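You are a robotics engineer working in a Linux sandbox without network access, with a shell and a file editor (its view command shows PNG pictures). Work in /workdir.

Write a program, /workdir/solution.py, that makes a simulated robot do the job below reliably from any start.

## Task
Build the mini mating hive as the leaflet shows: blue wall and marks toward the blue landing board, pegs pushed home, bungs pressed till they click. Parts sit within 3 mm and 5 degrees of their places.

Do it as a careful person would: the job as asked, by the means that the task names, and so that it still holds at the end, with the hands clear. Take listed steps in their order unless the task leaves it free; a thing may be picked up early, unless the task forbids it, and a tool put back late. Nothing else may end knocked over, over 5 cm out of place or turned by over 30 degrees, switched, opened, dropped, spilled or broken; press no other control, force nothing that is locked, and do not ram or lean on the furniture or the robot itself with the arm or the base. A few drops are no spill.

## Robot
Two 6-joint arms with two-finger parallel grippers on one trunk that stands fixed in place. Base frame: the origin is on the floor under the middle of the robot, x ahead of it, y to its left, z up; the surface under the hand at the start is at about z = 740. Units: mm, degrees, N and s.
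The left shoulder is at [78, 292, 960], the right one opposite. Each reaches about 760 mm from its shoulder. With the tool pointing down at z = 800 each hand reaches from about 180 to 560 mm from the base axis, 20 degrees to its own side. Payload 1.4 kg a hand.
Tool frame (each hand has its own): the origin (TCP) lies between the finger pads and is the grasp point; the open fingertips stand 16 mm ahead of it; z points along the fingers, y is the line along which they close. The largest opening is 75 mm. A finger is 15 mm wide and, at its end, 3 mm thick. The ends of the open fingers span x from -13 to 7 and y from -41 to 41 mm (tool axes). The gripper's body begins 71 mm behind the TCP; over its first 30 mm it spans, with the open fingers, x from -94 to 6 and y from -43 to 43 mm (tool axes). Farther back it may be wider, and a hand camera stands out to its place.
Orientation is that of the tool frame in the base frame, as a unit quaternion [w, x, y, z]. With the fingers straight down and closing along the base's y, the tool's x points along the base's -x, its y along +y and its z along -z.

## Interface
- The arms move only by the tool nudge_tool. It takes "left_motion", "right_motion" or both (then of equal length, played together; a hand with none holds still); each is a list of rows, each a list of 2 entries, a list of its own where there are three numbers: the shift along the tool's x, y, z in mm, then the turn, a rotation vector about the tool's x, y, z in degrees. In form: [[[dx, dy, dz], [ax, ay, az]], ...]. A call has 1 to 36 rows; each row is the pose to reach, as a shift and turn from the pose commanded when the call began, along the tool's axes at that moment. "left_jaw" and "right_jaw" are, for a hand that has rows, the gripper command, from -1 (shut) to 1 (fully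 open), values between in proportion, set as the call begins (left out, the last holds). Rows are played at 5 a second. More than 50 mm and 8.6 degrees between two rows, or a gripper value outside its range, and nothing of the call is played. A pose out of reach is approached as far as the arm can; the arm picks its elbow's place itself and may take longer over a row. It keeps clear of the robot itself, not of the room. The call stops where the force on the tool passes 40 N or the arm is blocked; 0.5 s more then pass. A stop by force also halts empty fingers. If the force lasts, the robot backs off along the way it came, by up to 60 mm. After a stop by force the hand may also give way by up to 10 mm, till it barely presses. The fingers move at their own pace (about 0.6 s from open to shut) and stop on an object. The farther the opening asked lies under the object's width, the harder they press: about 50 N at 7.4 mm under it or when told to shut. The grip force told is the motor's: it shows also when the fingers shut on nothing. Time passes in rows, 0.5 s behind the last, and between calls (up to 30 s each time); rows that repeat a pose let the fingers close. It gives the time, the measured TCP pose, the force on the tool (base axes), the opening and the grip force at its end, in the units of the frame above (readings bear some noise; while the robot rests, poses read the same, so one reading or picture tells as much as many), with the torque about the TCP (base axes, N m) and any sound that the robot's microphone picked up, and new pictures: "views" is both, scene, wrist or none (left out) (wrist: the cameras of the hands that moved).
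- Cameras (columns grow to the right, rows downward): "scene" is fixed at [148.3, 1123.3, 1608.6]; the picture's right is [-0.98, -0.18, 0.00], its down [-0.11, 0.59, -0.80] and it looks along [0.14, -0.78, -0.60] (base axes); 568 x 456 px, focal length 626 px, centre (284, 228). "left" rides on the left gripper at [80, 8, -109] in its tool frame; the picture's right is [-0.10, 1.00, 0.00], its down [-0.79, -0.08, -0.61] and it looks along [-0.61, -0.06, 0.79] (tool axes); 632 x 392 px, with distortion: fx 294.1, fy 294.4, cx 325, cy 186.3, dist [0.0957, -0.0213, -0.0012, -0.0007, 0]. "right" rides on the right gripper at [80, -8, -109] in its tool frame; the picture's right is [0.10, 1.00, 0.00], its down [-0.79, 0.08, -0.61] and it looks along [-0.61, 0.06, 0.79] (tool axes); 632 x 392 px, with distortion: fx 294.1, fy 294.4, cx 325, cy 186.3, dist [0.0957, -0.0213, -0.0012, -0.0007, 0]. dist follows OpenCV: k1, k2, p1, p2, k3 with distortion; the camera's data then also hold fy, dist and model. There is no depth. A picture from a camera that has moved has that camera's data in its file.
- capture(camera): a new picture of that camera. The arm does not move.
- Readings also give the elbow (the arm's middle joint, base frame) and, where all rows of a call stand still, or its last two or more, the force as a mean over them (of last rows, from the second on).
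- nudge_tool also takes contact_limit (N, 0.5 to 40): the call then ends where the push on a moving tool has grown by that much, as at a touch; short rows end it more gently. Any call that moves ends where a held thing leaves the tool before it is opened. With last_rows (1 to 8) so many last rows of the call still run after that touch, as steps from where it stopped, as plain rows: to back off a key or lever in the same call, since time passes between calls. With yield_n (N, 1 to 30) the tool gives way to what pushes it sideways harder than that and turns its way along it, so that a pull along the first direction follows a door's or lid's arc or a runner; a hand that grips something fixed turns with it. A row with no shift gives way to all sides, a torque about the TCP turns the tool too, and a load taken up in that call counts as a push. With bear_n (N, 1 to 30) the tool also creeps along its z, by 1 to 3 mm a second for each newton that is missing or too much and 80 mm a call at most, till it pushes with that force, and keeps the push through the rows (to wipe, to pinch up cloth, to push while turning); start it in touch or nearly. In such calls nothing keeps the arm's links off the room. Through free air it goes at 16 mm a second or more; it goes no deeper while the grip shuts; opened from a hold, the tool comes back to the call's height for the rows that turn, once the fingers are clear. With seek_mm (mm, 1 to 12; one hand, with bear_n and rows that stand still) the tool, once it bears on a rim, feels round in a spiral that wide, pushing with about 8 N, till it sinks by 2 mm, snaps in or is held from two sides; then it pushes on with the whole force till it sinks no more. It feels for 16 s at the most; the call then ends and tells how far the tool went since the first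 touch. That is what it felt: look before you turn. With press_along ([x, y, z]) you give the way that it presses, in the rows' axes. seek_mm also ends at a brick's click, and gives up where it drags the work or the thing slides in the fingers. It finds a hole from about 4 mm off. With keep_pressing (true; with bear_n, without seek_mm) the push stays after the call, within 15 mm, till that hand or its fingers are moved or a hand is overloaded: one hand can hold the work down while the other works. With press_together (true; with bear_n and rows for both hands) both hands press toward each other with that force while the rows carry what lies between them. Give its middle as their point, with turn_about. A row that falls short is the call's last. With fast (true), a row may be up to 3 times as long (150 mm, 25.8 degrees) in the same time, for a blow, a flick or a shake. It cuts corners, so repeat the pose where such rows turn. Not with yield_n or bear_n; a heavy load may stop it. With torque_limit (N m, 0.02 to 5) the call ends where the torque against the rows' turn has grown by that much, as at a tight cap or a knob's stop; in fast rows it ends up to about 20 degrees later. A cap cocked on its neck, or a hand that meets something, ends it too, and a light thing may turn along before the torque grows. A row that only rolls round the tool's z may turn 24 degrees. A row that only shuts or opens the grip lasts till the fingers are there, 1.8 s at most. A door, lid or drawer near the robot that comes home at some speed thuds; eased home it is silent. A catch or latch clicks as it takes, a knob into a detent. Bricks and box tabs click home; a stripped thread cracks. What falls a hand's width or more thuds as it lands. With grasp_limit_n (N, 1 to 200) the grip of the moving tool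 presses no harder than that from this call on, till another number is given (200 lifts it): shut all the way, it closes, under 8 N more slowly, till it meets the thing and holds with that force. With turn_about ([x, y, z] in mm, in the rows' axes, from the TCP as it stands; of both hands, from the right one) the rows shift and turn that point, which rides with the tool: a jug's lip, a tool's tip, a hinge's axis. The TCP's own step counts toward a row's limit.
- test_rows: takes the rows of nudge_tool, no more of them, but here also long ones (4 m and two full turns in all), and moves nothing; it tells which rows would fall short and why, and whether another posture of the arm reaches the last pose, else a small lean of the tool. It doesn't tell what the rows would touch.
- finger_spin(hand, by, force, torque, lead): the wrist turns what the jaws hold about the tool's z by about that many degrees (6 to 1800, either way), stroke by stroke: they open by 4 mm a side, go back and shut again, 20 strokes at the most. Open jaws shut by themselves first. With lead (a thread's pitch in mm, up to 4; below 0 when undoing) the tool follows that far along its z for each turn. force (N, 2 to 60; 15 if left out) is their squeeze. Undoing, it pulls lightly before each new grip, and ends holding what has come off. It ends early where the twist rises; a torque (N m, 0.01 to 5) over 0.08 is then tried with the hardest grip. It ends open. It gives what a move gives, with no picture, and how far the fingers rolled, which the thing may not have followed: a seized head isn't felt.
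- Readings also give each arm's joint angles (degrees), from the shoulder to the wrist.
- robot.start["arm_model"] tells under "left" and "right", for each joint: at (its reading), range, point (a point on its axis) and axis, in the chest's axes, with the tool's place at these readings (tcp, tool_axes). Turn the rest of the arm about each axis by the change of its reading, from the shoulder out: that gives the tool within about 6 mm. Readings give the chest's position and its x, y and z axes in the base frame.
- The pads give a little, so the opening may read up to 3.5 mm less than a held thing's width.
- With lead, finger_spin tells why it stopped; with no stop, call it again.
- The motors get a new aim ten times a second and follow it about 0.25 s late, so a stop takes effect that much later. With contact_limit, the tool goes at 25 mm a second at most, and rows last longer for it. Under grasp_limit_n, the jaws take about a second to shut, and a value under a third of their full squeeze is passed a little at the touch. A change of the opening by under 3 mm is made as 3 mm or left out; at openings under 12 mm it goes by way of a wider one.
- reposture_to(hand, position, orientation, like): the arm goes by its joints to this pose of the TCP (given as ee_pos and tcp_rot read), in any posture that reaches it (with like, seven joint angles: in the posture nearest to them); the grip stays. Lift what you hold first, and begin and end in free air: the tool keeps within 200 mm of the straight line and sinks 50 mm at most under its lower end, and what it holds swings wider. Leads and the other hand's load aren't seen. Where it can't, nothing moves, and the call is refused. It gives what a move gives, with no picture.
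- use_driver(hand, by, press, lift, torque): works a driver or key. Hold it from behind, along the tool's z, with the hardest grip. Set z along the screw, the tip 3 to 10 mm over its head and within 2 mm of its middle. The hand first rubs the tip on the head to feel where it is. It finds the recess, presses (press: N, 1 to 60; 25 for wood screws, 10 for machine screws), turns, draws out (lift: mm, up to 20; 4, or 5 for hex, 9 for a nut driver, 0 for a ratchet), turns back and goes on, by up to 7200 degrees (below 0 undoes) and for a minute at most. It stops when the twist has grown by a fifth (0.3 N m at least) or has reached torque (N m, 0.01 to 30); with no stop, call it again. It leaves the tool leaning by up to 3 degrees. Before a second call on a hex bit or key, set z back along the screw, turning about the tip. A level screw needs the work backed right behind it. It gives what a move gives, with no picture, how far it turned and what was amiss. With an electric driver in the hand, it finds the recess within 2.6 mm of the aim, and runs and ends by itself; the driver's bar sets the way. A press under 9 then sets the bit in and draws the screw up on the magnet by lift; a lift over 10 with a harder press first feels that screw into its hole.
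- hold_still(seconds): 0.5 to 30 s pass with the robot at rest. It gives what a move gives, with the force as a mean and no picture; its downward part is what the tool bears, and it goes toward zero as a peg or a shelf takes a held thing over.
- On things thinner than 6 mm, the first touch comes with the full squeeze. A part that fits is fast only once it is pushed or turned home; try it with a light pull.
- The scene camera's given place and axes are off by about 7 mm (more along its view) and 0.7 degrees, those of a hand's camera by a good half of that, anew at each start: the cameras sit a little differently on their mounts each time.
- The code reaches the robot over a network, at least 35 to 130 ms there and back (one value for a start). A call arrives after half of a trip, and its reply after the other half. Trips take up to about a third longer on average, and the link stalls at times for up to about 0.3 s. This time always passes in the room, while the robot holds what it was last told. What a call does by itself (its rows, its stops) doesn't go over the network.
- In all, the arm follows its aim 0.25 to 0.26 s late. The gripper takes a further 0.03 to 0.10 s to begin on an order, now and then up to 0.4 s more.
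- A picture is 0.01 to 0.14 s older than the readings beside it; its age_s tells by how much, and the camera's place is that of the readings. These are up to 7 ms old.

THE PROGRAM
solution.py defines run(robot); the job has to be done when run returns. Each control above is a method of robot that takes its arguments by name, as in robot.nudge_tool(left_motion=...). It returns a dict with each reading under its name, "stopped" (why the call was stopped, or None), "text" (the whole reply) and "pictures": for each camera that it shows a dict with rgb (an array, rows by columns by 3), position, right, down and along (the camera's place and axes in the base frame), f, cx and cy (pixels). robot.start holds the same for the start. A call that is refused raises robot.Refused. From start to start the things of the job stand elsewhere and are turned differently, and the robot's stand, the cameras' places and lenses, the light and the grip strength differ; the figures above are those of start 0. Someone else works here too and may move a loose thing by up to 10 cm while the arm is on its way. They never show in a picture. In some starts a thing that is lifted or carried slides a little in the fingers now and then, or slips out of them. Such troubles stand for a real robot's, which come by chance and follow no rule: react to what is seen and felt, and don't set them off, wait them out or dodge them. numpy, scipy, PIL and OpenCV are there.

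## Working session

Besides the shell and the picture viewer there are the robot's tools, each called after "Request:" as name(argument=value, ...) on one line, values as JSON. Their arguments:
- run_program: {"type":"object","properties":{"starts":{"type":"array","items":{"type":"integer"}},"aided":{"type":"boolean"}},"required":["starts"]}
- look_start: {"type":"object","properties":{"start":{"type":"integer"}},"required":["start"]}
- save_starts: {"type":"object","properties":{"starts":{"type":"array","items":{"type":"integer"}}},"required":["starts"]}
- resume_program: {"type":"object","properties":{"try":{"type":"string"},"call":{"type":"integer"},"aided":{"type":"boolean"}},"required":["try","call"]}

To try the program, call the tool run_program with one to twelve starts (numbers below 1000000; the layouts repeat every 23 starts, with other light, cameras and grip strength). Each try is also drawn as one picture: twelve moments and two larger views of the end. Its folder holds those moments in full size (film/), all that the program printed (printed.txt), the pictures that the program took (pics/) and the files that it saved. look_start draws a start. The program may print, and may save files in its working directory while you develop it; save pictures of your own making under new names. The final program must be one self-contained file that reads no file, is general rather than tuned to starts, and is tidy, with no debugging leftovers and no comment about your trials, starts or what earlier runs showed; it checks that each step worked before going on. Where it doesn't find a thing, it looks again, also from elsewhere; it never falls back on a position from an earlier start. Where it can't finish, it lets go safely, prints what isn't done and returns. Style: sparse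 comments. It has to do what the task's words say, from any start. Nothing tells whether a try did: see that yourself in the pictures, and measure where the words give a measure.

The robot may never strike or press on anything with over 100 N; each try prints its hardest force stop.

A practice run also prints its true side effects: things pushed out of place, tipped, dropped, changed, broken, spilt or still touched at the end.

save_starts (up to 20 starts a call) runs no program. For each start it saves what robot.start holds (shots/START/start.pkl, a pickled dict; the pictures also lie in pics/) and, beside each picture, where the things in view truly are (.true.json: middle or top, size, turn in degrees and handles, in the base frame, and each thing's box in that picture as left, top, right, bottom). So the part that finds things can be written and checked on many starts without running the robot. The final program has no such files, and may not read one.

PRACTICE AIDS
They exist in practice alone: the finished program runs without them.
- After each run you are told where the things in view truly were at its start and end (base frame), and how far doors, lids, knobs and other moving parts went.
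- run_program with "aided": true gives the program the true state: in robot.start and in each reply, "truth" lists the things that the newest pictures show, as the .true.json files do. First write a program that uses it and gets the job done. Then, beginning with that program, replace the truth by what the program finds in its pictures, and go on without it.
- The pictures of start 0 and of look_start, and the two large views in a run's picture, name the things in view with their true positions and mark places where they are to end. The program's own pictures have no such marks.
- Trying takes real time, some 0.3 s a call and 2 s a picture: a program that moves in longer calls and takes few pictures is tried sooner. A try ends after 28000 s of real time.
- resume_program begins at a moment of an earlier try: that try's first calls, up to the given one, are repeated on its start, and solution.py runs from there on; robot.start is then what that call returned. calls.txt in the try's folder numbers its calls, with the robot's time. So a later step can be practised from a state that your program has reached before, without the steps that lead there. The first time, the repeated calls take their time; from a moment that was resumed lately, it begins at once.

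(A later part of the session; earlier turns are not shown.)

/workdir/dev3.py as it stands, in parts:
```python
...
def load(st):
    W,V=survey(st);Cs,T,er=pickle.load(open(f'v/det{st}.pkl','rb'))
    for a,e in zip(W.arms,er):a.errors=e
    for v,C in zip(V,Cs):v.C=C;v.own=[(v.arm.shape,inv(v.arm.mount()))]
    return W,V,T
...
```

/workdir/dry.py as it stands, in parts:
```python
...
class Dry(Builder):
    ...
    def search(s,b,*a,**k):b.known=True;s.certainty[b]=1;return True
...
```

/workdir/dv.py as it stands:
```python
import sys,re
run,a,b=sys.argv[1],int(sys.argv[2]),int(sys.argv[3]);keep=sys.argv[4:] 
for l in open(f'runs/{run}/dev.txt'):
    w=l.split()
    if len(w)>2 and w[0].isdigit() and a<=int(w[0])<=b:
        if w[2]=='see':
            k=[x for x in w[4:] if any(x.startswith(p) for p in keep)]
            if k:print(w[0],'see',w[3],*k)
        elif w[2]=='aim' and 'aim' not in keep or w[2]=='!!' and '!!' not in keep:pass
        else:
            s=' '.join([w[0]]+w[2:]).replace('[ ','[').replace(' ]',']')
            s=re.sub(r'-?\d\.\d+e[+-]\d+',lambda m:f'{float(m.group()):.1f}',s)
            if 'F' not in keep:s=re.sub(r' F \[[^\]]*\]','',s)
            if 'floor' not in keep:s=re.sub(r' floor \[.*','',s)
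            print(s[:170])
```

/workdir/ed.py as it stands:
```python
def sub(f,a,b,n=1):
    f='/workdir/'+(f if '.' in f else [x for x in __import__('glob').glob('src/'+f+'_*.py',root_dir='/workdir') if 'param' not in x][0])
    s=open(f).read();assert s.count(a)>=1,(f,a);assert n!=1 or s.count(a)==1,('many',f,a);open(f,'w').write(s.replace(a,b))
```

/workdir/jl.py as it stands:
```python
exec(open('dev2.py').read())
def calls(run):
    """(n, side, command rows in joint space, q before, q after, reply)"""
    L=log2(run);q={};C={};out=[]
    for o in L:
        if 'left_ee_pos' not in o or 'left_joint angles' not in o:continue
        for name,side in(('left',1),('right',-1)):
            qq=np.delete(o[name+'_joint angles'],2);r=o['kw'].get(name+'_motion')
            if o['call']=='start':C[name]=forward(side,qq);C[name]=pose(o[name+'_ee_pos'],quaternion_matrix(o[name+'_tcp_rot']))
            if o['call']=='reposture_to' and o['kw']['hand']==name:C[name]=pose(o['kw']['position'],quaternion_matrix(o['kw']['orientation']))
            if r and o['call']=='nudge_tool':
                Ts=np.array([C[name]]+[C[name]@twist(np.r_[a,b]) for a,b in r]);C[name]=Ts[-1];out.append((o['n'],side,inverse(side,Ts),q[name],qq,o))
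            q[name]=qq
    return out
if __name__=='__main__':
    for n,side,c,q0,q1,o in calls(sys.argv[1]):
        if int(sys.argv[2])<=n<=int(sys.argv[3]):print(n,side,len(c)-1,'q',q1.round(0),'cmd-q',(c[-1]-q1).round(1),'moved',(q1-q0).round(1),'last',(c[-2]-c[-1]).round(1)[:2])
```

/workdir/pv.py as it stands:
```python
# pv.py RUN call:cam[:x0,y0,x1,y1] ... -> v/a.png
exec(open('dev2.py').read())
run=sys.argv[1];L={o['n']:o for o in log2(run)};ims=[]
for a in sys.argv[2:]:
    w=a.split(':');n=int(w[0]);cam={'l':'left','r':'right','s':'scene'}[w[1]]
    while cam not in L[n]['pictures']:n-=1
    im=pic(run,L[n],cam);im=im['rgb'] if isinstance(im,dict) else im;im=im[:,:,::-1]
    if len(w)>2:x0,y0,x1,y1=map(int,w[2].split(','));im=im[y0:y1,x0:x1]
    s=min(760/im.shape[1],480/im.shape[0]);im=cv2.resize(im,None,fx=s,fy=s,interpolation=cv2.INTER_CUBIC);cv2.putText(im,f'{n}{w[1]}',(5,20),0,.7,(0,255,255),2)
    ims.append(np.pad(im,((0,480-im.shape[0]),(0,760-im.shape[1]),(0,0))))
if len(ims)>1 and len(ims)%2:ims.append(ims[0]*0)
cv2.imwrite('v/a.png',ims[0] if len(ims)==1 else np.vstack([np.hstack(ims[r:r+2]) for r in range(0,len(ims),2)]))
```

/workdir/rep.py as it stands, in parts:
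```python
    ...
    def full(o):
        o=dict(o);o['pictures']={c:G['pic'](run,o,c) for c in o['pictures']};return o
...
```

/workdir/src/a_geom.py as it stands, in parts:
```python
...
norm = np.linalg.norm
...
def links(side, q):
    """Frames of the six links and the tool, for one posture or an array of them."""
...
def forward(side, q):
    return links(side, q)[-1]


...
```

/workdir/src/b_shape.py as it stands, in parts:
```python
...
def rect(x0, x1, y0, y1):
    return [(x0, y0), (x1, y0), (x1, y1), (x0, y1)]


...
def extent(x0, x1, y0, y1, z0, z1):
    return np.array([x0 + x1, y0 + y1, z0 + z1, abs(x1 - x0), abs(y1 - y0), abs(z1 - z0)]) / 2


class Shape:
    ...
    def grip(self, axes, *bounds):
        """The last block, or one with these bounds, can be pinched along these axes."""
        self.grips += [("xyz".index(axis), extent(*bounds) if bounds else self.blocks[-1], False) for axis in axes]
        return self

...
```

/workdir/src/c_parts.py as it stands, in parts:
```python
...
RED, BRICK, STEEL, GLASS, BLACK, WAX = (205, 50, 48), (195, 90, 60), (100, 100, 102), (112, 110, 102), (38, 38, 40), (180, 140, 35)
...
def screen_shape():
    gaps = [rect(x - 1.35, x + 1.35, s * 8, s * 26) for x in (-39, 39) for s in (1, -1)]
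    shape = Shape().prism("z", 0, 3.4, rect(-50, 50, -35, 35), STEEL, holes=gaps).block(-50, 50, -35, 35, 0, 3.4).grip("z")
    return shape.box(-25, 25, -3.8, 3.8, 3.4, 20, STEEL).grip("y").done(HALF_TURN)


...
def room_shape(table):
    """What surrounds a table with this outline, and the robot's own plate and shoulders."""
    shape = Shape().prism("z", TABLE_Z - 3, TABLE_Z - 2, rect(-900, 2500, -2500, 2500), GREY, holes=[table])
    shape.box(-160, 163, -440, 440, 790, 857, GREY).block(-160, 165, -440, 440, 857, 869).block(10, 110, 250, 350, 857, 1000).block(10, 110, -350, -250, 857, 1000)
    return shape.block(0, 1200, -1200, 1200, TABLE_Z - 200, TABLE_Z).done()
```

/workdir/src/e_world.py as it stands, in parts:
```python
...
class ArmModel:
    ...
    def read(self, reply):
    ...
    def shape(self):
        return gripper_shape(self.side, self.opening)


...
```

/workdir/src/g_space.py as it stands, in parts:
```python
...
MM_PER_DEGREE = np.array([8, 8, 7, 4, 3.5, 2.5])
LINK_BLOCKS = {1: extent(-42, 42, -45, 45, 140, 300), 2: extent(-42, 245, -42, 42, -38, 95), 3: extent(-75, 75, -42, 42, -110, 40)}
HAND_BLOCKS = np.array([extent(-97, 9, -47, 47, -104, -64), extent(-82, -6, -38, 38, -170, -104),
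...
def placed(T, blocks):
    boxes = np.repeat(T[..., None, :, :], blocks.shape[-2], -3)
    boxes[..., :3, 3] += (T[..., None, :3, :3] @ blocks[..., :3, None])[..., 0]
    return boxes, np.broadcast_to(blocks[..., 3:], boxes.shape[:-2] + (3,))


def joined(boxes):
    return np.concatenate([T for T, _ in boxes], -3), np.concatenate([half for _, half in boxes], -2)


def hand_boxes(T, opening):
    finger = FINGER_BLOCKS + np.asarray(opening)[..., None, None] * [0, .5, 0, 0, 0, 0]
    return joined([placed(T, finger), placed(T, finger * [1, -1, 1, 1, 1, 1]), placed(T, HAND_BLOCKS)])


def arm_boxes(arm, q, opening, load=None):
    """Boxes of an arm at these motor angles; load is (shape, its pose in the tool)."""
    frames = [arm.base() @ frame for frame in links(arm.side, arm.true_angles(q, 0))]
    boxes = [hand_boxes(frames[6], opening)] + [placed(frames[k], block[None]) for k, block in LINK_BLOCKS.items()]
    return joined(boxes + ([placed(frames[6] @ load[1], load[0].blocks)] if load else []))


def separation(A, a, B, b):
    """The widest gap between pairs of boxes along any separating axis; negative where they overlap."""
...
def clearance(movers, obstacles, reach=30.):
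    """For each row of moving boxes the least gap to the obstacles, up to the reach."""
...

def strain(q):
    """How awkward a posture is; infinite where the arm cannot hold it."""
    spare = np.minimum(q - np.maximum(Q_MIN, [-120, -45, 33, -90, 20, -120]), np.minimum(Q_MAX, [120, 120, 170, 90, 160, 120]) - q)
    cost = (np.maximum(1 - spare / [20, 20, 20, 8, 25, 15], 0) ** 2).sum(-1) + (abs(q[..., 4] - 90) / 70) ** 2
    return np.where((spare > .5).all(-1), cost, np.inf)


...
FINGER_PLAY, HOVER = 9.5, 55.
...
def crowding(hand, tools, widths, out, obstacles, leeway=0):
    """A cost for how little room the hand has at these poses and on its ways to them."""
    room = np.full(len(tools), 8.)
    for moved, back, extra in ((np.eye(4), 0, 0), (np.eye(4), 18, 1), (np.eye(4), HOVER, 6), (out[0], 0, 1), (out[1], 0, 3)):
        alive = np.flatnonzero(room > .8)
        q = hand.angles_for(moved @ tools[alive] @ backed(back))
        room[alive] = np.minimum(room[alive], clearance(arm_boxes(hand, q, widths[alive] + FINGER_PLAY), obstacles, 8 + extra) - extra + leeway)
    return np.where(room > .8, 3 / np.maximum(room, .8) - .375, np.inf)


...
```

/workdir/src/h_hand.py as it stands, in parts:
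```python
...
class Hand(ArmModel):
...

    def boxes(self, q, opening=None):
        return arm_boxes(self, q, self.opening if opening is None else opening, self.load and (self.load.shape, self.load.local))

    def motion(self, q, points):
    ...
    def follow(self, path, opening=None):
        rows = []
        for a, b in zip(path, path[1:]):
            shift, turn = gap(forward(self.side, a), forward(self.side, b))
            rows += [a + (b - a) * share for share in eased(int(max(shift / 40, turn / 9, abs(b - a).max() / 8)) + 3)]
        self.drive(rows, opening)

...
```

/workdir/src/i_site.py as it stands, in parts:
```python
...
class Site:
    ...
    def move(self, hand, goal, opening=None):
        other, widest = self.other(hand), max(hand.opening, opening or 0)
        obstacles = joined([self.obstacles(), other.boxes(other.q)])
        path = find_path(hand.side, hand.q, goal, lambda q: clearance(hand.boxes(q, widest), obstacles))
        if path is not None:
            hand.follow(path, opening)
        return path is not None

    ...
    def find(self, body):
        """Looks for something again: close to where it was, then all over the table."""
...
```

```bash
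cd /workdir && cat > sb2.py <<'E'
exec(open('dev2.py').read())
out=pickle.load(open('sb.pk','rb'))
room=room_shape(rect(-800, 2400, -2400, 2400))
print(room.blocks)
ob=placed(np.eye(4),room.blocks[:4])
def per_box(side,q,w):
    fr=links(side,q)
    A,a=joined([hand_boxes(fr[6],w)]+[placed(fr[k],b[None]) for k,b in LINK_BLOCKS.items()])
    return np.array([[separation(A[i:i+1],a[i:i+1],ob[0][j:j+1],ob[1][j:j+1])[0] for j in range(4)] for i in range(len(A))])
seen=set()
import re
for run,n,side,c,q0,q1,m,w in out:
    if 'other arm' in m: continue
    key=(run,tuple((q1/3).round()))
    if key in seen: continue
    seen.add(key)
    d=per_box(side,q1,w)
    fr=links(side,q1)
    print(run,n,'q',q1.round(0),'w',round(w),'fing',d[:14].min().round(),'hand',d[14:18].min(1).round(),'links',d[18:].min(1).round(),'blk',d.min(0).round(),'wrist',fr[3][:3,3].round(),fr[4][:3,3].round(),m[m.find('short'):][:40])
E
python3 sb2.py 2>&1 | cut -c1-260
```

```text
[[   1.5    0.   823.5  161.5  440.    33.5]
 [   2.5    0.   863.   162.5  440.     6. ]
 [  60.   300.   928.5   50.    50.    71.5]
 [  60.  -300.   928.5   50.    50.    71.5]
 [ 600.     0.   640.   600.  1200.   100. ]]
021_start14 63 q [ 70.  55.  62.  50.  82. -20.] w 17 fing 31.0 hand [18. 48. 44. 39.] links [ 81. 100.  63.] blk [20. 18. 72. 81.] wrist [ 228.  151. 1056.] [234. 167. 985.] short by 5.0 mm and 0.0 degrees)
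022_start14 62 q [ 70.  54.  61.  50.  82. -20.] w 17 fing 34.0 hand [20. 55. 46. 41.] links [ 81. 104.  69.] blk [24. 20. 74. 81.] wrist [ 229.  151. 1064.] [235. 169. 992.] short by 5.0 mm and 0.0 degrees)
023_start4 672 q [ 65.  48.  77.  51.  75. -86.] w 43 fing 1.0 hand [ 15.  56.  95. 145.] links [79. 97. 62.] blk [  3.   1.  79. 110.] wrist [ 249. -111. 1047.] [ 251. -116.  973.] short by 3.0 mm and 0.0 degrees)
023_start4 680 q [ 66.  46.  79.  48.  76. -86.] w 43 fing 1.0 hand [ 16.  57.  93. 144.] links [ 79. 101.  63.] blk [  4.   1.  79. 110.] wrist [ 245. -105. 1050.] [ 248. -113.  977.] short by 6.0 mm and 0.0 degrees)
023_start5 479 q [ 66.  49.  78.  55.  82. -16.] w 59 fing 6.0 hand [13. 36. 35. 20.] links [79. 85. 56.] blk [ 6.  7. 88. 79.] wrist [ 247.  111. 1032.] [246. 108. 958.] short by 6.0 mm and 0.0 degrees)
023_start5 483 q [ 66.  50.  79.  53.  83. -16.] w 59 fing 6.0 hand [13. 29. 32. 20.] links [79. 75. 45.] blk [ 6.  8. 90. 79.] wrist [ 247.  111. 1020.] [246. 108. 946.] short by 3.0 mm and 0.0 degrees)
023_start5 725 q [ 59.  36. 100.  45.  74. -95.] w 50 fing 2.0 hand [ 12.  53.  99. 149.] links [ 79. 103.  62.] blk [  4.   2.  79. 149.] wrist [ 257.  -33. 1040.] [257. -32. 966.] short by 3.0 mm and 0.0 degrees)
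024_start13 107 q [ 49.  17. 131.  36.  77. -36.] w 34 fing 4.0 hand [ 1. 41. 34. 16.] links [87. 96. 61.] blk [  4.   1.  70. 278.] wrist [ 242.   91. 1036.] [238.  95. 962.] short by 9.0 mm and 1.0 degrees)
024_start13 132 q [ 47.  14. 142.  16.  68. -39.] w 29 fing 4.0 hand [-0. 16. 23. 15.] links [89. 63. 30.] blk [ -0.   1.  63. 281.] wrist [ 225.  126. 1018.] [232. 118. 945.] short by 5.0 mm and 0.0 degrees)
024_start13 510 q [ 72.  48.  75.  24.  79. -14.] w 50 fing 2.0 hand [11. 53. 25. 19.] links [ 81. 104.  53.] blk [ 4.  2. 81. 58.] wrist [ 204. -131. 1055.] [ 217. -169.  993.] short by 6.0 mm and 1.0 degrees)
024_start13 513 q [ 72.  49.  75.  23.  79. -14.] w 50 fing 1.0 hand [ 6. 47. 25. 21.] links [81. 99. 48.] blk [ 3.  1. 81. 56.] wrist [ 204. -132. 1050.] [ 217. -171.  988.] short by 7.0 mm and 0.0 degrees)
024_start14 584 q [ 72.  48.  75.  24.  81. -10.] w 38 fing 8.0 hand [13. 54. 20. 12.] links [ 81. 105.  54.] blk [10.  8. 81. 65.] wrist [ 204. -131. 1056.] [ 217. -169.  995.] short by 9.0 mm and 1.0 degrees)
024_start14 587 q [73. 52. 72. 22. 82. -9.] w 38 fing 2.0 hand [-3. 32. 14.  6.] links [82. 84. 32.] blk [ 3. -3. 82. 57.] wrist [ 199. -144. 1034.] [ 211. -183.  972.] short by 5.0 mm and 0.0 degrees)
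024_start14 592 q [73. 53. 71. 22. 82. -9.] w 38 fing 2.0 hand [-3. 27. 14.  6.] links [82. 79. 27.] blk [-0. -3. 82. 57.] wrist [ 199. -147. 1029.] [ 212. -187.  968.] short by 4.0 mm and 0.0 degrees)
024_start14 601 q [ 73.  52.  71.  22.  82. -10.] w 38 fing -1.0 hand [-5. 34. 13.  5.] links [82. 85. 34.] blk [ 2. -5. 82. 54.] wrist [ 197. -147. 1036.] [ 209. -186.  975.] short by 22.0 mm and 2.0 degrees)
024_start14 616 q [ 73.  50.  72.  23.  81. -10.] w 38 fing -1.0 hand [ 9. 50. 13.  5.] links [82. 99. 49.] blk [ 2. -1. 82. 54.] wrist [ 196. -140. 1051.] [ 209. -180.  991.] short by 7.0 mm and 0.0 degrees)
024_start14 631 q [73. 55. 67. 24. 81. -9.] w 38 fing 1.0 hand [-4. 30. 14.  6.] links [82. 80. 29.] blk [ 1. -4. 82. 55.] wrist [ 199. -154. 1032.] [ 211. -194.  970.] short by 4.0 mm and 1.0 degrees)
024_start14 635 q [ 73.  54.  69.  23.  82. -10.] w 38 fing 0.0 hand [-4. 32. 14.  6.] links [82. 82. 32.] blk [ 3. -4. 82. 54.] wrist [ 197. -152. 1034.] [ 209. -192.  973.] short by 11.0 mm and 1.0 degrees)
024_start20 122 q [ 42.  20. 138.  33.  76. -48.] w 23 fing 3.0 hand [-0. 19. 30. 21.] links [85. 75. 35.] blk [ -0.   2.  74. 329.] wrist [ 251.  129. 1002.] [240. 138. 930.] short by 4.0 mm and 0.0 degrees)
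024_start20 157 q [ 42.  20. 138.  34.  76. -48.] w 23 fing 3.0 hand [-0. 19. 31. 22.] links [85. 76. 38.] blk [ -0.   1.  73. 329.] wrist [ 251.  128. 1005.] [240. 137. 933.] short by 8.0 mm and 0.0 degrees)
024_start20 176 q [ 42.  20. 139.  31.  76. -48.] w 23 fing 1.0 hand [-2. 17. 29. 20.] links [85. 73. 31.] blk [ -2.   1.  72. 330.] wrist [248. 129. 999.] [237. 139. 926.] short by 4.0 mm and 1.0 degrees)
```

```bash
cd /workdir && cat > sb3.py <<'E'
exec(open('jl.py').read().split("if __name__")[0])
import glob,re
room=room_shape(rect(-800, 2400, -2400, 2400))
ob=placed(np.eye(4),room.blocks[:2])
for run in ['023_start4','023_start5','024_start13','024_start14','024_start20','021_start14']:
    last=None
    for n,side,c,q0,q1,o in calls(run):
        w=o[('left' if side>0 else 'right')+'_gripper_width']
        if not np.isfinite(c).all(): continue
        g=clearance(hand_boxes(forward(side,c),np.full(len(c),w)),ob)
        m=re.search(r"row (\d+): the arm would meet the robot's body",o['text'])
        if m:
            k=int(m.group(1)); print(run,n,'BLOCK row',k,g[max(k-2,0):k+2].round(1),'link',clearance(hand_boxes(forward(side,q1[None]),np.array([w])),ob).round(1))
        elif g.min()<6 and len(c)>2: print(run,n,'free',g.min().round(1),'link',clearance(hand_boxes(forward(side,q1[None]),np.array([w])),ob).round(1),o['stopped'])
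E
python3 sb3.py 2>&1 | cut -c1-160 | awk 'NR<75'; python3 dv.py 024_start20 70 100 '!!' | cut -c1-200 | head -30
```

```text
023_start4 508 free 5.0 link [12.1] None
023_start4 510 free 5.0 link [30.] None
023_start4 669 free 1.1 link [4.9] None
023_start4 671 free 1.1 link [6.1] None
023_start4 672 BLOCK row 4 [ 0.7  0.7 -1.7 -8.4] link [1.5]
023_start4 674 free 1.9 link [7.3] None
023_start4 676 BLOCK row 5 [  1.8  -1.9  -8.6 -10.2] link [3.2]
023_start4 678 free 3.3 link [4.1] None
023_start4 680 BLOCK row 4 [ -0.8  -1.   -4.2 -11.1] link [0.9]
023_start4 682 free 0.6 link [25.] None
023_start4 771 free 1.5 link [10.3] None
023_start4 772 free 1.5 link [10.3] None
023_start4 774 free 5.2 link [30.] None
023_start5 67 free 2.1 link [30.] None
023_start5 475 free 5.6 link [11.] None
023_start5 477 free 2.7 link [6.6] None
023_start5 479 BLOCK row 5 [ 2.8  1.6  0.3 -0.8] link [6.1]
023_start5 483 BLOCK row 7 [ 1.2 -0.1 -0.9 -0.9] link [5.6]
023_start5 485 free 0.6 link [5.] None
023_start5 515 free 4.3 link [1.2] None
023_start5 517 free 5.1 link [1.5] None
023_start5 519 free 5.8 link [6.8] None
023_start5 725 BLOCK row 7 [ 0.8 -0.8 -1.6 -1.6] link [2.3]
023_start5 727 free 2.4 link [7.1] None
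023_start5 728 free -1.7 link [5.] None
023_start5 730 free -1.7 link [10.9] None
024_start13 47 free 2.8 link [12.3] None
024_start13 49 free 2.8 link [17.] None
024_start13 105 free -3.0 link [1.5] None
024_start13 107 BLOCK row 3 [-4.2 -4.4 -5.3 -5.5] link [0.6]
024_start13 109 free 0.0 link [-0.4] None
024_start13 111 BLOCK row 1 [ 0.  -5.9 -5.9] link [-1.1]
024_start13 113 free -0.8 link [1.5] None
024_start13 115 BLOCK row 2 [ 0.7 -5.3 -5.  -5.1] link [-0.6]
024_start13 117 free -0.5 link [9.5] None
024_start13 130 free -0.9 link [2.7] None
024_start13 132 BLOCK row 6 [-2.3 -4.5 -6.6 -7.9] link [-0.3]
024_start13 134 free -0.2 link [3.8] None
024_start13 136 free 3.7 link [4.] None
024_start13 137 free -5.5 link [-1.5] None
024_start13 138 free -5.5 link [-1.5] None
024_start13 140 free -2.5 link [29.8] None
024_start13 470 free 2.7 link [7.3] None
024_start13 472 free 3.0 link [18.6] None
024_start13 491 free 1.3 link [9.1] None
024_start13 492 free 1.3 link [11.9] None
024_start13 510 BLOCK row 17 [10.2  1.  -2.8 -4.5] link [1.6]
024_start13 513 BLOCK row 3 [-2.6 -2.9 -3.4 -4.3] link [0.7]
024_start13 516 BLOCK row 1 [ 0.6 -4.4 -4.5] link [0.8]
024_start13 518 BLOCK row 1 [ 0.6 -3.8 -3.9] link [0.8]
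024_start13 520 BLOCK row 1 [ 0.6 -4.5 -4.5] link [0.8]
024_start13 522 BLOCK row 2 [ 0.6 -3.7 -3.9 -4.3] link [0.8]
024_start13 525 BLOCK row 1 [ 0.2 -4.8 -4.9] link [-0.1]
024_start13 527 BLOCK row 1 [ 0.4 -4.1 -4.2] link [0.1]
024_start13 529 BLOCK row 1 [ 0.2 -3.1 -3.1] link [0.1]
024_start13 531 BLOCK row 1 [ 0.2 -4.6 -4.7] link [0.1]
024_start13 534 BLOCK row 1 [-0.  -5.1 -5.2] link [0.1]
024_start13 536 BLOCK row 1 [-0.  -4.5 -4.6] link [0.1]
024_start13 538 BLOCK row 1 [-0.  -5.2 -5.2] link [0.1]
024_start13 540 BLOCK row 1 [ 0.1 -5.1 -5.3] link [0.1]
024_start13 542 BLOCK row 1 [-0.2 -6.1 -9. ] link [0.1]
024_start13 547 free -0.3 link [30.] None
024_start14 100 free 5.2 link [9.4] None
024_start14 102 free 5.2 link [10.5] None
024_start14 584 BLOCK row 31 [29.   7.2 -5.9 -8. ] link [8.]
024_start14 587 BLOCK row 7 [-3.7 -5.1 -5.5 -5.5] link [-3.]
024_start14 590 BLOCK row 1 [-3.1 -6.3 -7.2] link [-3.1]
024_start14 592 BLOCK row 3 [-4.4 -4.7 -5.5 -6.7] link [-2.7]
024_start14 594 BLOCK row 1 [-3.1 -1.9 -3.2] link [-3.2]
024_start14 597 BLOCK row 1 [-3.2 -6.6 -6.8] link [-2.5]
024_start14 599 free -5.1 link [-5.1] None
024_start14 601 BLOCK row 1 [-5.1 -6.7 -6.8] link [-5.3]
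024_start14 602 free -6.9 link [3.8] None
024_start14 604 free 0.7 link [30.] None
70 in hand [0.7 0.2 15.8 -105.7 145.5 -0.5]
70 move bung left lay 7.8
71 q left [10. 62. 55. 61. 90. 68.]
72 in hand [0.3 0.3 16.3 -105.5 145.3 -0.6]
73 lowered 1.6 [1.7 0.1 1.6] [0. -0.2 -0.]
77 CHECKPOINT 0 cpu 79 rss 291
77 pick screen left seat 4.3 lean 8,0 w 7.6 [-4. 0. 24. 0. 180. 0.]
79 TROUBLE Mislaid('the screen is not where it was thought to be')
79 find screen
88 search screen 0.94 True [187. 207. 740.] [0. -0. 97.]
88 moved by [49.1 1.9]
88 pick screen left seat 8.3 lean 20,0 w 7.6 [-18. 0. 28. -180. 0. 0.]
94 at grasp [0.1 0.3 -0.1 0. -0.2 0.] 23.41127481907617
95 width 10.8 7.6 4.5
96 !! stopped in row 6 (left hand): the held thing left the tool; the commanded pose is now the measured one ['stopped in row 6 (left hand): the held thing left the tool;
96 TROUBLE Trouble('the left arm stopped in row 6 (left hand): the held thing left the tool; the commanded pose is now the measured one')
97 DROPPED screen
97 find screen
```

```bash
cd /workdir && python3 - <<'E'
from ed import sub
sub('g','''def strain(q):''','''def arm_room(arm, q, opening, obstacles, reach=30., load=None):
    """The clearance of postures. The robot keeps its hands off its own plate by what its motors read, not by where they truly are."""
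    own = clearance(hand_boxes(forward(arm.side, q), opening), placed(np.eye(4), ROBOT_PLATE[None]), reach + 4) - 4
    return np.minimum(clearance(arm_boxes(arm, q, opening, load), obstacles, reach), own)


def strain(q):''')
sub('g','''LINK_BLOCKS = {''','''ROBOT_PLATE = extent(-160, 165, -440, 440, 790, 869)
LINK_BLOCKS = {''')
sub('g','''clearance(arm_boxes(hand, q, widths[alive] + FINGER_PLAY), obstacles, 8 + extra) - extra + leeway)''','''arm_room(hand, q, widths[alive] + FINGER_PLAY, obstacles, 8 + extra) - extra + leeway)''')
sub('h','''    def boxes(self, q, opening=None):
        return arm_boxes(self, q, self.opening if opening is None else opening, self.load and (self.load.shape, self.load.local))
''','''    def boxes(self, q, opening=None):
        return arm_boxes(self, q, self.opening if opening is None else opening, self.load)
''')
sub('g','''    """Boxes of an arm at these motor angles; load is (shape, its pose in the tool)."""''','''    """Boxes of an arm at these motor angles, with the part that it holds."""''')
sub('g','''[placed(frames[6] @ load[1], load[0].blocks)]''','''[placed(frames[6] @ load.local, load.shape.blocks)]''')
sub('i','''lambda q: clearance(hand.boxes(q, widest), obstacles))
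        if path is not None:
            hand.follow(path, opening)
        return path is not None''','''lambda q: arm_room(hand, q, widest, obstacles, load=hand.load))
        if path is not None:
            hand.follow(path, opening)
        return path is not None and norm((hand.q - goal) * MM_PER_DEGREE) < 60''')
sub('c','''3.4, 20, STEEL).grip("y")''','''3.4, 20, STEEL).grip("xy")''')
E
grep -n "arm_boxes" src/[a-m]_*.py | cut -c1-170; cat ed.py; python3 dv.py 024_start20 97 200 | cut -c1-130 | grep -v "at grasp" | head -40
```

```text
src/g_space.py:35:def arm_boxes(arm, q, opening, load=None):
src/g_space.py:74:    return np.minimum(clearance(arm_boxes(arm, q, opening, load), obstacles, reach), own)
src/h_hand.py:60:        return arm_boxes(self, q, self.opening if opening is None else opening, self.load)
src/j_route.py:156:            giving = arm_boxes(giver, giver.angles_for(np.array([T, T @ backed(HOVER)])), widths[i[p]] + FINGER_PLAY)
src/j_route.py:157:            taking = arm_boxes(taker, taker.angles_for(np.array([T @ between[p] @ backed(d) for d in (0, HOVER)])), self.widths[j[p]] + FINGER_PLAY)
def sub(f,a,b,n=1):
    f='/workdir/'+(f if '.' in f else [x for x in __import__('glob').glob('src/'+f+'_*.py',root_dir='/workdir') if 'param' not in x][0])
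    s=open(f).read();assert s.count(a)>=1,(f,a);assert n!=1 or s.count(a)==1,('many',f,a);open(f,'w').write(s.replace(a,b))
97 DROPPED screen
97 find screen
108 search screen 0.9 True [179. 209. 740.] [0. 0. 95.]
108 moved by [38.8 20.9]
108 TROUBLE Trouble('the screen cannot be grasped')
108 find screen
117 search screen 0.87 True [179. 208. 740.] [0. 0. 95.]
117 moved by [0.6 0.3]
117 pick screen left seat 11.8 lean 20,0 w 7.6 [-21. 0. 28. 180. 0. 0.]
122 surprise 70 [0.4 1.1 0.7 -0.9 -0. -0.1] [1 1 1 1 1 1]
128 surprise 72 [0.3 1. 0.6 -0.6 -0. -0.1] [1 1 1 1 1 1]
132 surprise 44 [0.3 0.9 0.6 -0.8 -0.1 0.4] [1 1 1 1 1 1]
134 TROUBLE Mislaid('the screen is not where it was thought to be')
134 find screen
144 search screen 0.88 True [179. 208. 740.] [0. 0. 95.]
144 moved by [0.4 0.2]
144 pick screen left seat 12.7 lean 20,0 w 7.6 [-21. 0. 28. -180. 0. 0.]
149 surprise 46 [0.4 0.8 0.7 -0.9 -0.1 0.1] [1 1 1 1 1 1]
153 surprise 49 [0.2 0.9 0.9 -1.4 -0. 0.2] [1 1 1 1 1 1]
157 surprise 117 [0.1 1.6 1.1 -2. -0.2 -0.1] [1 1 1 1 1 1]
159 TROUBLE Mislaid('the screen is not where it was thought to be')
159 find screen
169 search screen 0.86 True [179. 208. 740.] [0. 0. 95.]
169 moved by [0.4 0.2]
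169 pick screen left seat 12.8 lean 20,0 w 7.6 [-21. 0. 28. -180. 0. 0.]
174 surprise 55 [0.2 0.8 0.6 -0.4 -0.] [1 1 1 1 0 1]
179 width 9.3 7.6 25.2
180 TROUBLE Trouble('the left arm stopped in row 10 (left hand): the held thing left the tool; the commanded pose is now the measu
180 FAIL screen gave up
180 move screen left lay 7.7
182 TROUBLE Mislaid('the screen is not where it was thought to be')
183 DROPPED screen
183 find screen
191 search screen 0.46 True [140. 183. 736.] [3. -5. 7.]
191 moved by [121.8 86.7]
191 find screen
```

```bash
cd /workdir && python3 dv.py 024_start15 295 375 cup lad F | cut -c1-150; cat dry.py | head -60
```

```text
295 width 1.9 2.6000000000000014 53.8
297 see l cup:86/276
297 in hand [17.1 38.8 105.4 -118.8 -119.2 15.5]
297 move cup left seat 0.5
298 q left [37. 29. 66. 66. 88. -55.]
300 see rl cup:81/422
300 in hand [17.1 38.6 105.7 -118.8 -119.2 15.5]
302 see rl cup:82/278
302 in hand [17. 38.6 105.6 -118.8 -119.2 15.4]
302 line 152.8 [0.3 0.4 143.] [14. -0.2 0.1] F [4.6, -4.9, 1.9]
303 ENTER cup 128 try 0 ok 119.0 [-0.8 -0.4 109.3] [14. 0. 0.] F [5.5, -3.1, 1.5]
305 see rl cup:84/268
305 in hand [17. 38.6 105.7 -118.8 -119.1 15.5]
305 line 123.4 [-2.3 -2.4 113.9] [13.5 0.4 0.] F [-4.6, 3.5, -2.4]
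308 see rl cup:84/260
308 in hand [16.9 38.6 105.7 -118.9 -119.2 15.4]
308 line 128.9 [-0.1 0.4 118.9] [14.3 -0.3 0.1] F [-3.6, 2.4, -2.9]
309 ENTER cup 105 try 0 ok 100.6 [1.3 0.3 90.5] [14.4 -0.4 0.] F [0.8, 0.1, 1.5]
311 see rl cup:88/210
311 in hand [16.9 38.6 105.8 -118.8 -119.2 15.5]
311 line 9.0 [-0.6 0.1 8.9] [0. 0.2 0.] F [-7.0, 3.7, -1.8]
313 see rl cup:87/206
313 in hand [16.9 38.6 105.8 -118.8 -119.2 15.5]
313 line 8.8 [1.5 1.8 8.5] [0.4 -0.3 0.] F [6.7, -4.5, -0.4]
314 ENTER cup 5 try 0 no 6.2 [2.1 2.7 5.5] [0.7 -0.5 0.] F [6.0, -3.8, 1.4]
315 PECK cup [0. 0.] no 4.5 [-0.5 -1.4 4.5] [-0. -0. 0.] F [1.1, -0.7, 6.0]
316 PECK cup [-0.5 0.4] ok 2.2 [0.7 0.6 1.9] [0.3 -0.2 -0.] F [1.8, -1.7, 5.8]
317 lowered 2.2 [1. 1.1 1.9] [0.3 -0.3 -0.] F [-6.4, 3.8, -0.1]
318 lowered 1.1 [0.7 0.6 0.8] [0.3 -0.3 0.] F [1.3, -1.3, 6.0]
322 see rl cup:61/106
322 deviation [1.7 1.8] [1.2 0. 1.6 -0.4 -0.8 -1.6] 0.0
322 DONE cup
322 CHECKPOINT 7 cpu 119 rss 286
322 pick ladder right seat 3.5 lean 0,0 w 4.0 [-30. 0. 105. 0. 135. -0.]
324 see r lad:77/126
326 see r lad:80/148
327 at grasp [0.6 0.1 1.8 -0.1 -0.3 -0.2] 26.0
328 at grasp [-1.7 1.2 -1.5 -0.3 -0.1 -0.] 26.0
329 at grasp [2.4 -1.7 1.7 0.4 0.2 -0.3] 26.0
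330 width 3.0 4.0 53.5
332 see r lad:79/154
332 in hand [49.6 0.8 93.5 -0.1 -135.6 0.6]
332 move ladder right seat 0.9
334 q right [47. 37. 60. 49. 122. 36.]
336 see lr cup:58/31 lad:70/308
336 in hand [50. 0.4 91.9 -0.2 -135.1 0.3]
338 see lr cup:52/21 lad:70/199
338 in hand [50.1 0.4 91.9 -0.2 -135. 0.3]
338 line 130.0 [-1.9 -1. 129.8] [-0.3 -0. 0.1] F [5.0, 6.7, 1.8]
340 see lr cup:56/27 lad:78/193
340 in hand [50.1 0.4 92. -0.2 -135. 0.3]
340 line 131.1 [-0.3 0.4 130.8] [0.4 0.1 0.1] F [4.5, 6.3, 1.2]
341 ENTER ladder 126 try 0 ok 120.3 [-0.2 -0.1 120.2] [-0.1 0.2 0.1] F [5.3, 6.9, 0.4]
343 see lr cup:77/44 lad:68/218
343 in hand [50.1 0.4 91.5 -0.2 -135. 0.3]
343 line 98.5 [0.1 -0.6 98.4] [-0.3 -0.1 -0.] F [-1.2, -2.2, 0.6]
344 ENTER ladder 95 try 0 ok 89.9 [-0.5 -0.2 89.8] [-0.1 0. -0.] F [5.0, 6.2, 1.1]
345 lowered 6.8 [-1.4 4.3 5.9] [1.2 0.4 -0.6] F [-0.1, 1.4, 3.4]
346 lowered 6.6 [-1.9 5.7 5.6] [1.4 0.4 -0.1] F [-1.7, -1.2, 4.0]
347 pressed 4 6.4 [-2.2 6. 5.4] [1.4 0.4 -0.1] F [-0.4, -1.5, 5.7]
348 pressed 8 4.7 [-2.6 4.8 3.9] [1.2 0.4 0.1] F [-2.1, -2.0, 9.2]
348 TROUBLE Trouble('the ladder is stuck')
350 move ladder right seat 0.8
351 q right [47. 36. 61. 48. 122. 36.]
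353 see lr cup:19/26 lad:70/311
353 in hand [49.7 0.3 91.5 -0.2 -135. 0.2]
355 see lr cup:15/20 lad:71/202
355 in hand [49.8 0.3 91.8 -0.2 -135. 0.2]
355 line 130.9 [-0.4 -0.4 130.7] [-0.2 0.1 0.] F [4.4, 5.5, 1.6]
356 ENTER ladder 126 try 0 ok 118.9 [-0. -0.3 118.7] [-0.3 0. 0.] F [4.8, 7.0, 1.9]
358 see lr cup:90/20 lad:68/181
358 in hand [49.7 0.3 91.7 -0.2 -135. 0.2]
358 line 100.7 [-0.3 -0.3 100.6] [-0. 0.3 0.1] F [3.3, 4.5, 0.1]
359 ENTER ladder 95 try 0 ok 88.0 [-1.2 1. 87.9] [0.1 0.3 0.] F [4.6, 5.4, 0.4]
360 lowered 6.5 [-1.9 5.3 5.7] [1.1 0.4 -0.4] F [0.6, -0.7, 3.9]
361 lowered 6.3 [-2.2 5.8 5.4] [1.2 0.4 -0.4] F [-1.6, -0.9, 3.8]
362 pressed 4 6.5 [-2.2 6.3 5.5] [1.3 0.4 -0.4] F [-0.9, -2.5, 5.0]
363 pressed 8 4.6 [-2.4 4.8 3.8] [1. 0.4 -0.2] F [-2.9, -2.3, 8.3]
363 TROUBLE Trouble('the ladder is stuck')
365 move ladder right seat 0.8
366 q right [47. 36. 61. 47. 122. 36.]
368 see lr cup:19/31 lad:73/302
368 in hand [49.7 0.3 91.8 -0.2 -135.2 0.2]
370 see lr cup:16/19 lad:75/202
370 in hand [49.7 0.3 92.1 -0.2 -135.3 0.2]
370 line 130.4 [0.5 1.7 130.2] [0.3 -0. -0.2] F [3.1, 2.8, 1.6]
372 see lr cup:20/20 lad:72/201
372 in hand [49.7 0.3 91.9 -0.2 -135.1 0.2]
372 line 130.2 [-0.8 0.4 130.] [0.2 0.4 0.] F [4.6, 5.6, 1.4]
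373 ENTER ladder 126 try 0 no 124.6 [-1.1 1.6 124.2] [0.4 0.4 -0.1] F [4.1, 6.7, 1.6]
374 PECK ladder [0. 0.] ok 121.0 [-0.6 0.7 120.7] [0.3 0.3 -0.] F [4.7, 6.5, 1.3]
import os,sys;os.environ['OPENBLAS_NUM_THREADS']='1'
exec(open('dev3.py').read())
import glob
for f in sorted(glob.glob('src/[i-m]_*.py'))+['src/z_log.py']:exec(compile(open(f).read(),f,'exec'))
NAMES='room leaflet floor wall_rack frame_rack small_rack blue green orange long0 long1 frame0 frame1 frame2 frame3 lid cover cup ladder screen yellow white bung0 bung1 peg0 peg1'.split()
class Fake:
    def __init__(s,st):s.start=start(st)
class Refused(Exception):pass
Fake.Refused=Refused
def nudge(self,rows,opening=None,**k):
    DEV['n']+=1;DEV['t']+=.6+.2*len(rows)
    self.assume(self.q,np.zeros(6),self.opening if opening is None else (opening or self.expect));self.posture=(self.q,self.play,self.opening);self.reply={**self.reply,'stopped':None};self.adrift=False;self.clicked=True
def send(self,commands,opening=None):
    if not np.isfinite(commands).all():raise Trouble('a pose is out of reach')
    q=self.link;n=np.linalg.cholesky(self.scatter(q))@rng.normal(size=6)*NOISE;z=self.lead(q,np.zeros(6))[0]
    for c in commands:
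        z=self.lead(c,np.zeros(6))[0];b=self.lead(c,np.ones(6))[0]-z;q=np.clip(q,c+n-z-b,c+n-z+b)
    p=self.load
    if p is not None and FIT and FIT[0].part is p:
        self.assume(q,np.zeros(6),self.opening);l=FIT[0].level()
        if l<0 and abs(FIT[0].places(FIT[0].middle)[:2]).max()<40:q=self.angles_for(pose(-l*UP)@self.T)
    self.command=commands[-1];self.assume(q,np.zeros(6),self.opening);self.nudge(commands,opening)
NOISE=.7;FIT=[];run0=Fitting.run
def run1(s,*a):
    FIT[:]=[s]
    try:return run0(s,*a)
    finally:FIT[:]=[]
Fitting.run=run1
Hand.nudge=nudge;Hand.send=send
class Dry(Builder):
    def photograph(s,*h):DEV['t']+=.7;DEV['pics']=DEV.get('pics',0)+len(h);return []
    def study(s,v):return collections.defaultdict(lambda:.9)
    def search(s,b,*a,**k):b.known=True;s.certainty[b]=1;return True
    def pinch_home(s,peg,seat):
        for h in s.hands:h.expect=20
        return super().pinch_home(peg,seat)
    def grasp(s,hand,part,g):hand.expect=g.width;return super().grasp(hand,part,g)
def dry(st):
    _,T,E,outline=pickle.load(open(f'v/det2_{st}.pkl','rb'));B=Dry(Fake(st));DEV.update(file=None,path=f'v/dry{st}.txt',n=0,t=0,pics=0)
    for h,e in zip(B.hands,E):h.errors=e;h.cached=None;B.samples[h]=View(B.robot.start['pictures'][h.name])
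    for b,n in zip(B.world.bodies,NAMES):b.reset(T[n],LOOSE);B.certainty[b]=1
    B.outline=outline;B.room.shape=room_shape(B.outline);return B
if __name__=='__main__':
  for st in map(int,sys.argv[1:]):
    B=dry(st);t=time.time()
    try:B.clear_site()
    except Trouble as e:say('FAIL',e)
    for seat in SEATS:
        try:B.fill(seat)
        except Trouble as e:
            say('FAIL',e);p=next(p for p in B.named(seat.name) if p not in B.seated)
            for h in B.hands:h.carry(None)
            p.reset(B.floor.T@seat.pose,LOOSE,B.floor);B.seated[p]=B.unfilled.pop(0).pose
    out=[]
    for l in open(f'v/dry{st}.txt'):
        w=l.split()[2:]
        if w[0]=='aside':out.append('ASIDE')
        if w[0]=='pick':i=w.index('lean');out.append(f"{w[1][:3]}:{w[i-3][0].upper()}{float(w[i-1]):.0f}"+(f"/{w[i+1]}" if w[i+1]!='0,0' else ''))
        if w[0]=='move' and w[-2]!='seat':out[-1]+='>'+w[-2]
        if w[0]=='TROUBLE':out.append('T('+l.split("('")[-1][4:-3][:28]+')')
```

```bash
cd /workdir && rm -f v/a.png; python3 pv.py 024_start15 321:l 321:r 343:l 343:r 358:l 358:r; ls runs/024_start15 | head -30; ls runs/024_start15/film
```

```text
calls.txt
cp120.pk
cp163.pk
cp214.pk
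cp245.pk
cp272.pk
cp322.pk
cp42.pk
cp484.pk
cp515.pk
cp552.pk
cp581.pk
cp59.pk
cp613.pk
cp645.pk
cp689.pk
cp742.pk
cp777.pk
cp816.pk
cp842.pk
cp876.pk
cp89.pk
dev.txt
film
film.png
log.pk
pics
printed.txt
solution.py
00_0s.png
01_41s.png
02_127s.png
03_186s.png
04_267s.png
05_399s.png
06_633s.png
07_868s.png
08_1067s.png
09_1254s.png
10_1546s.png
11_1788s.png
```

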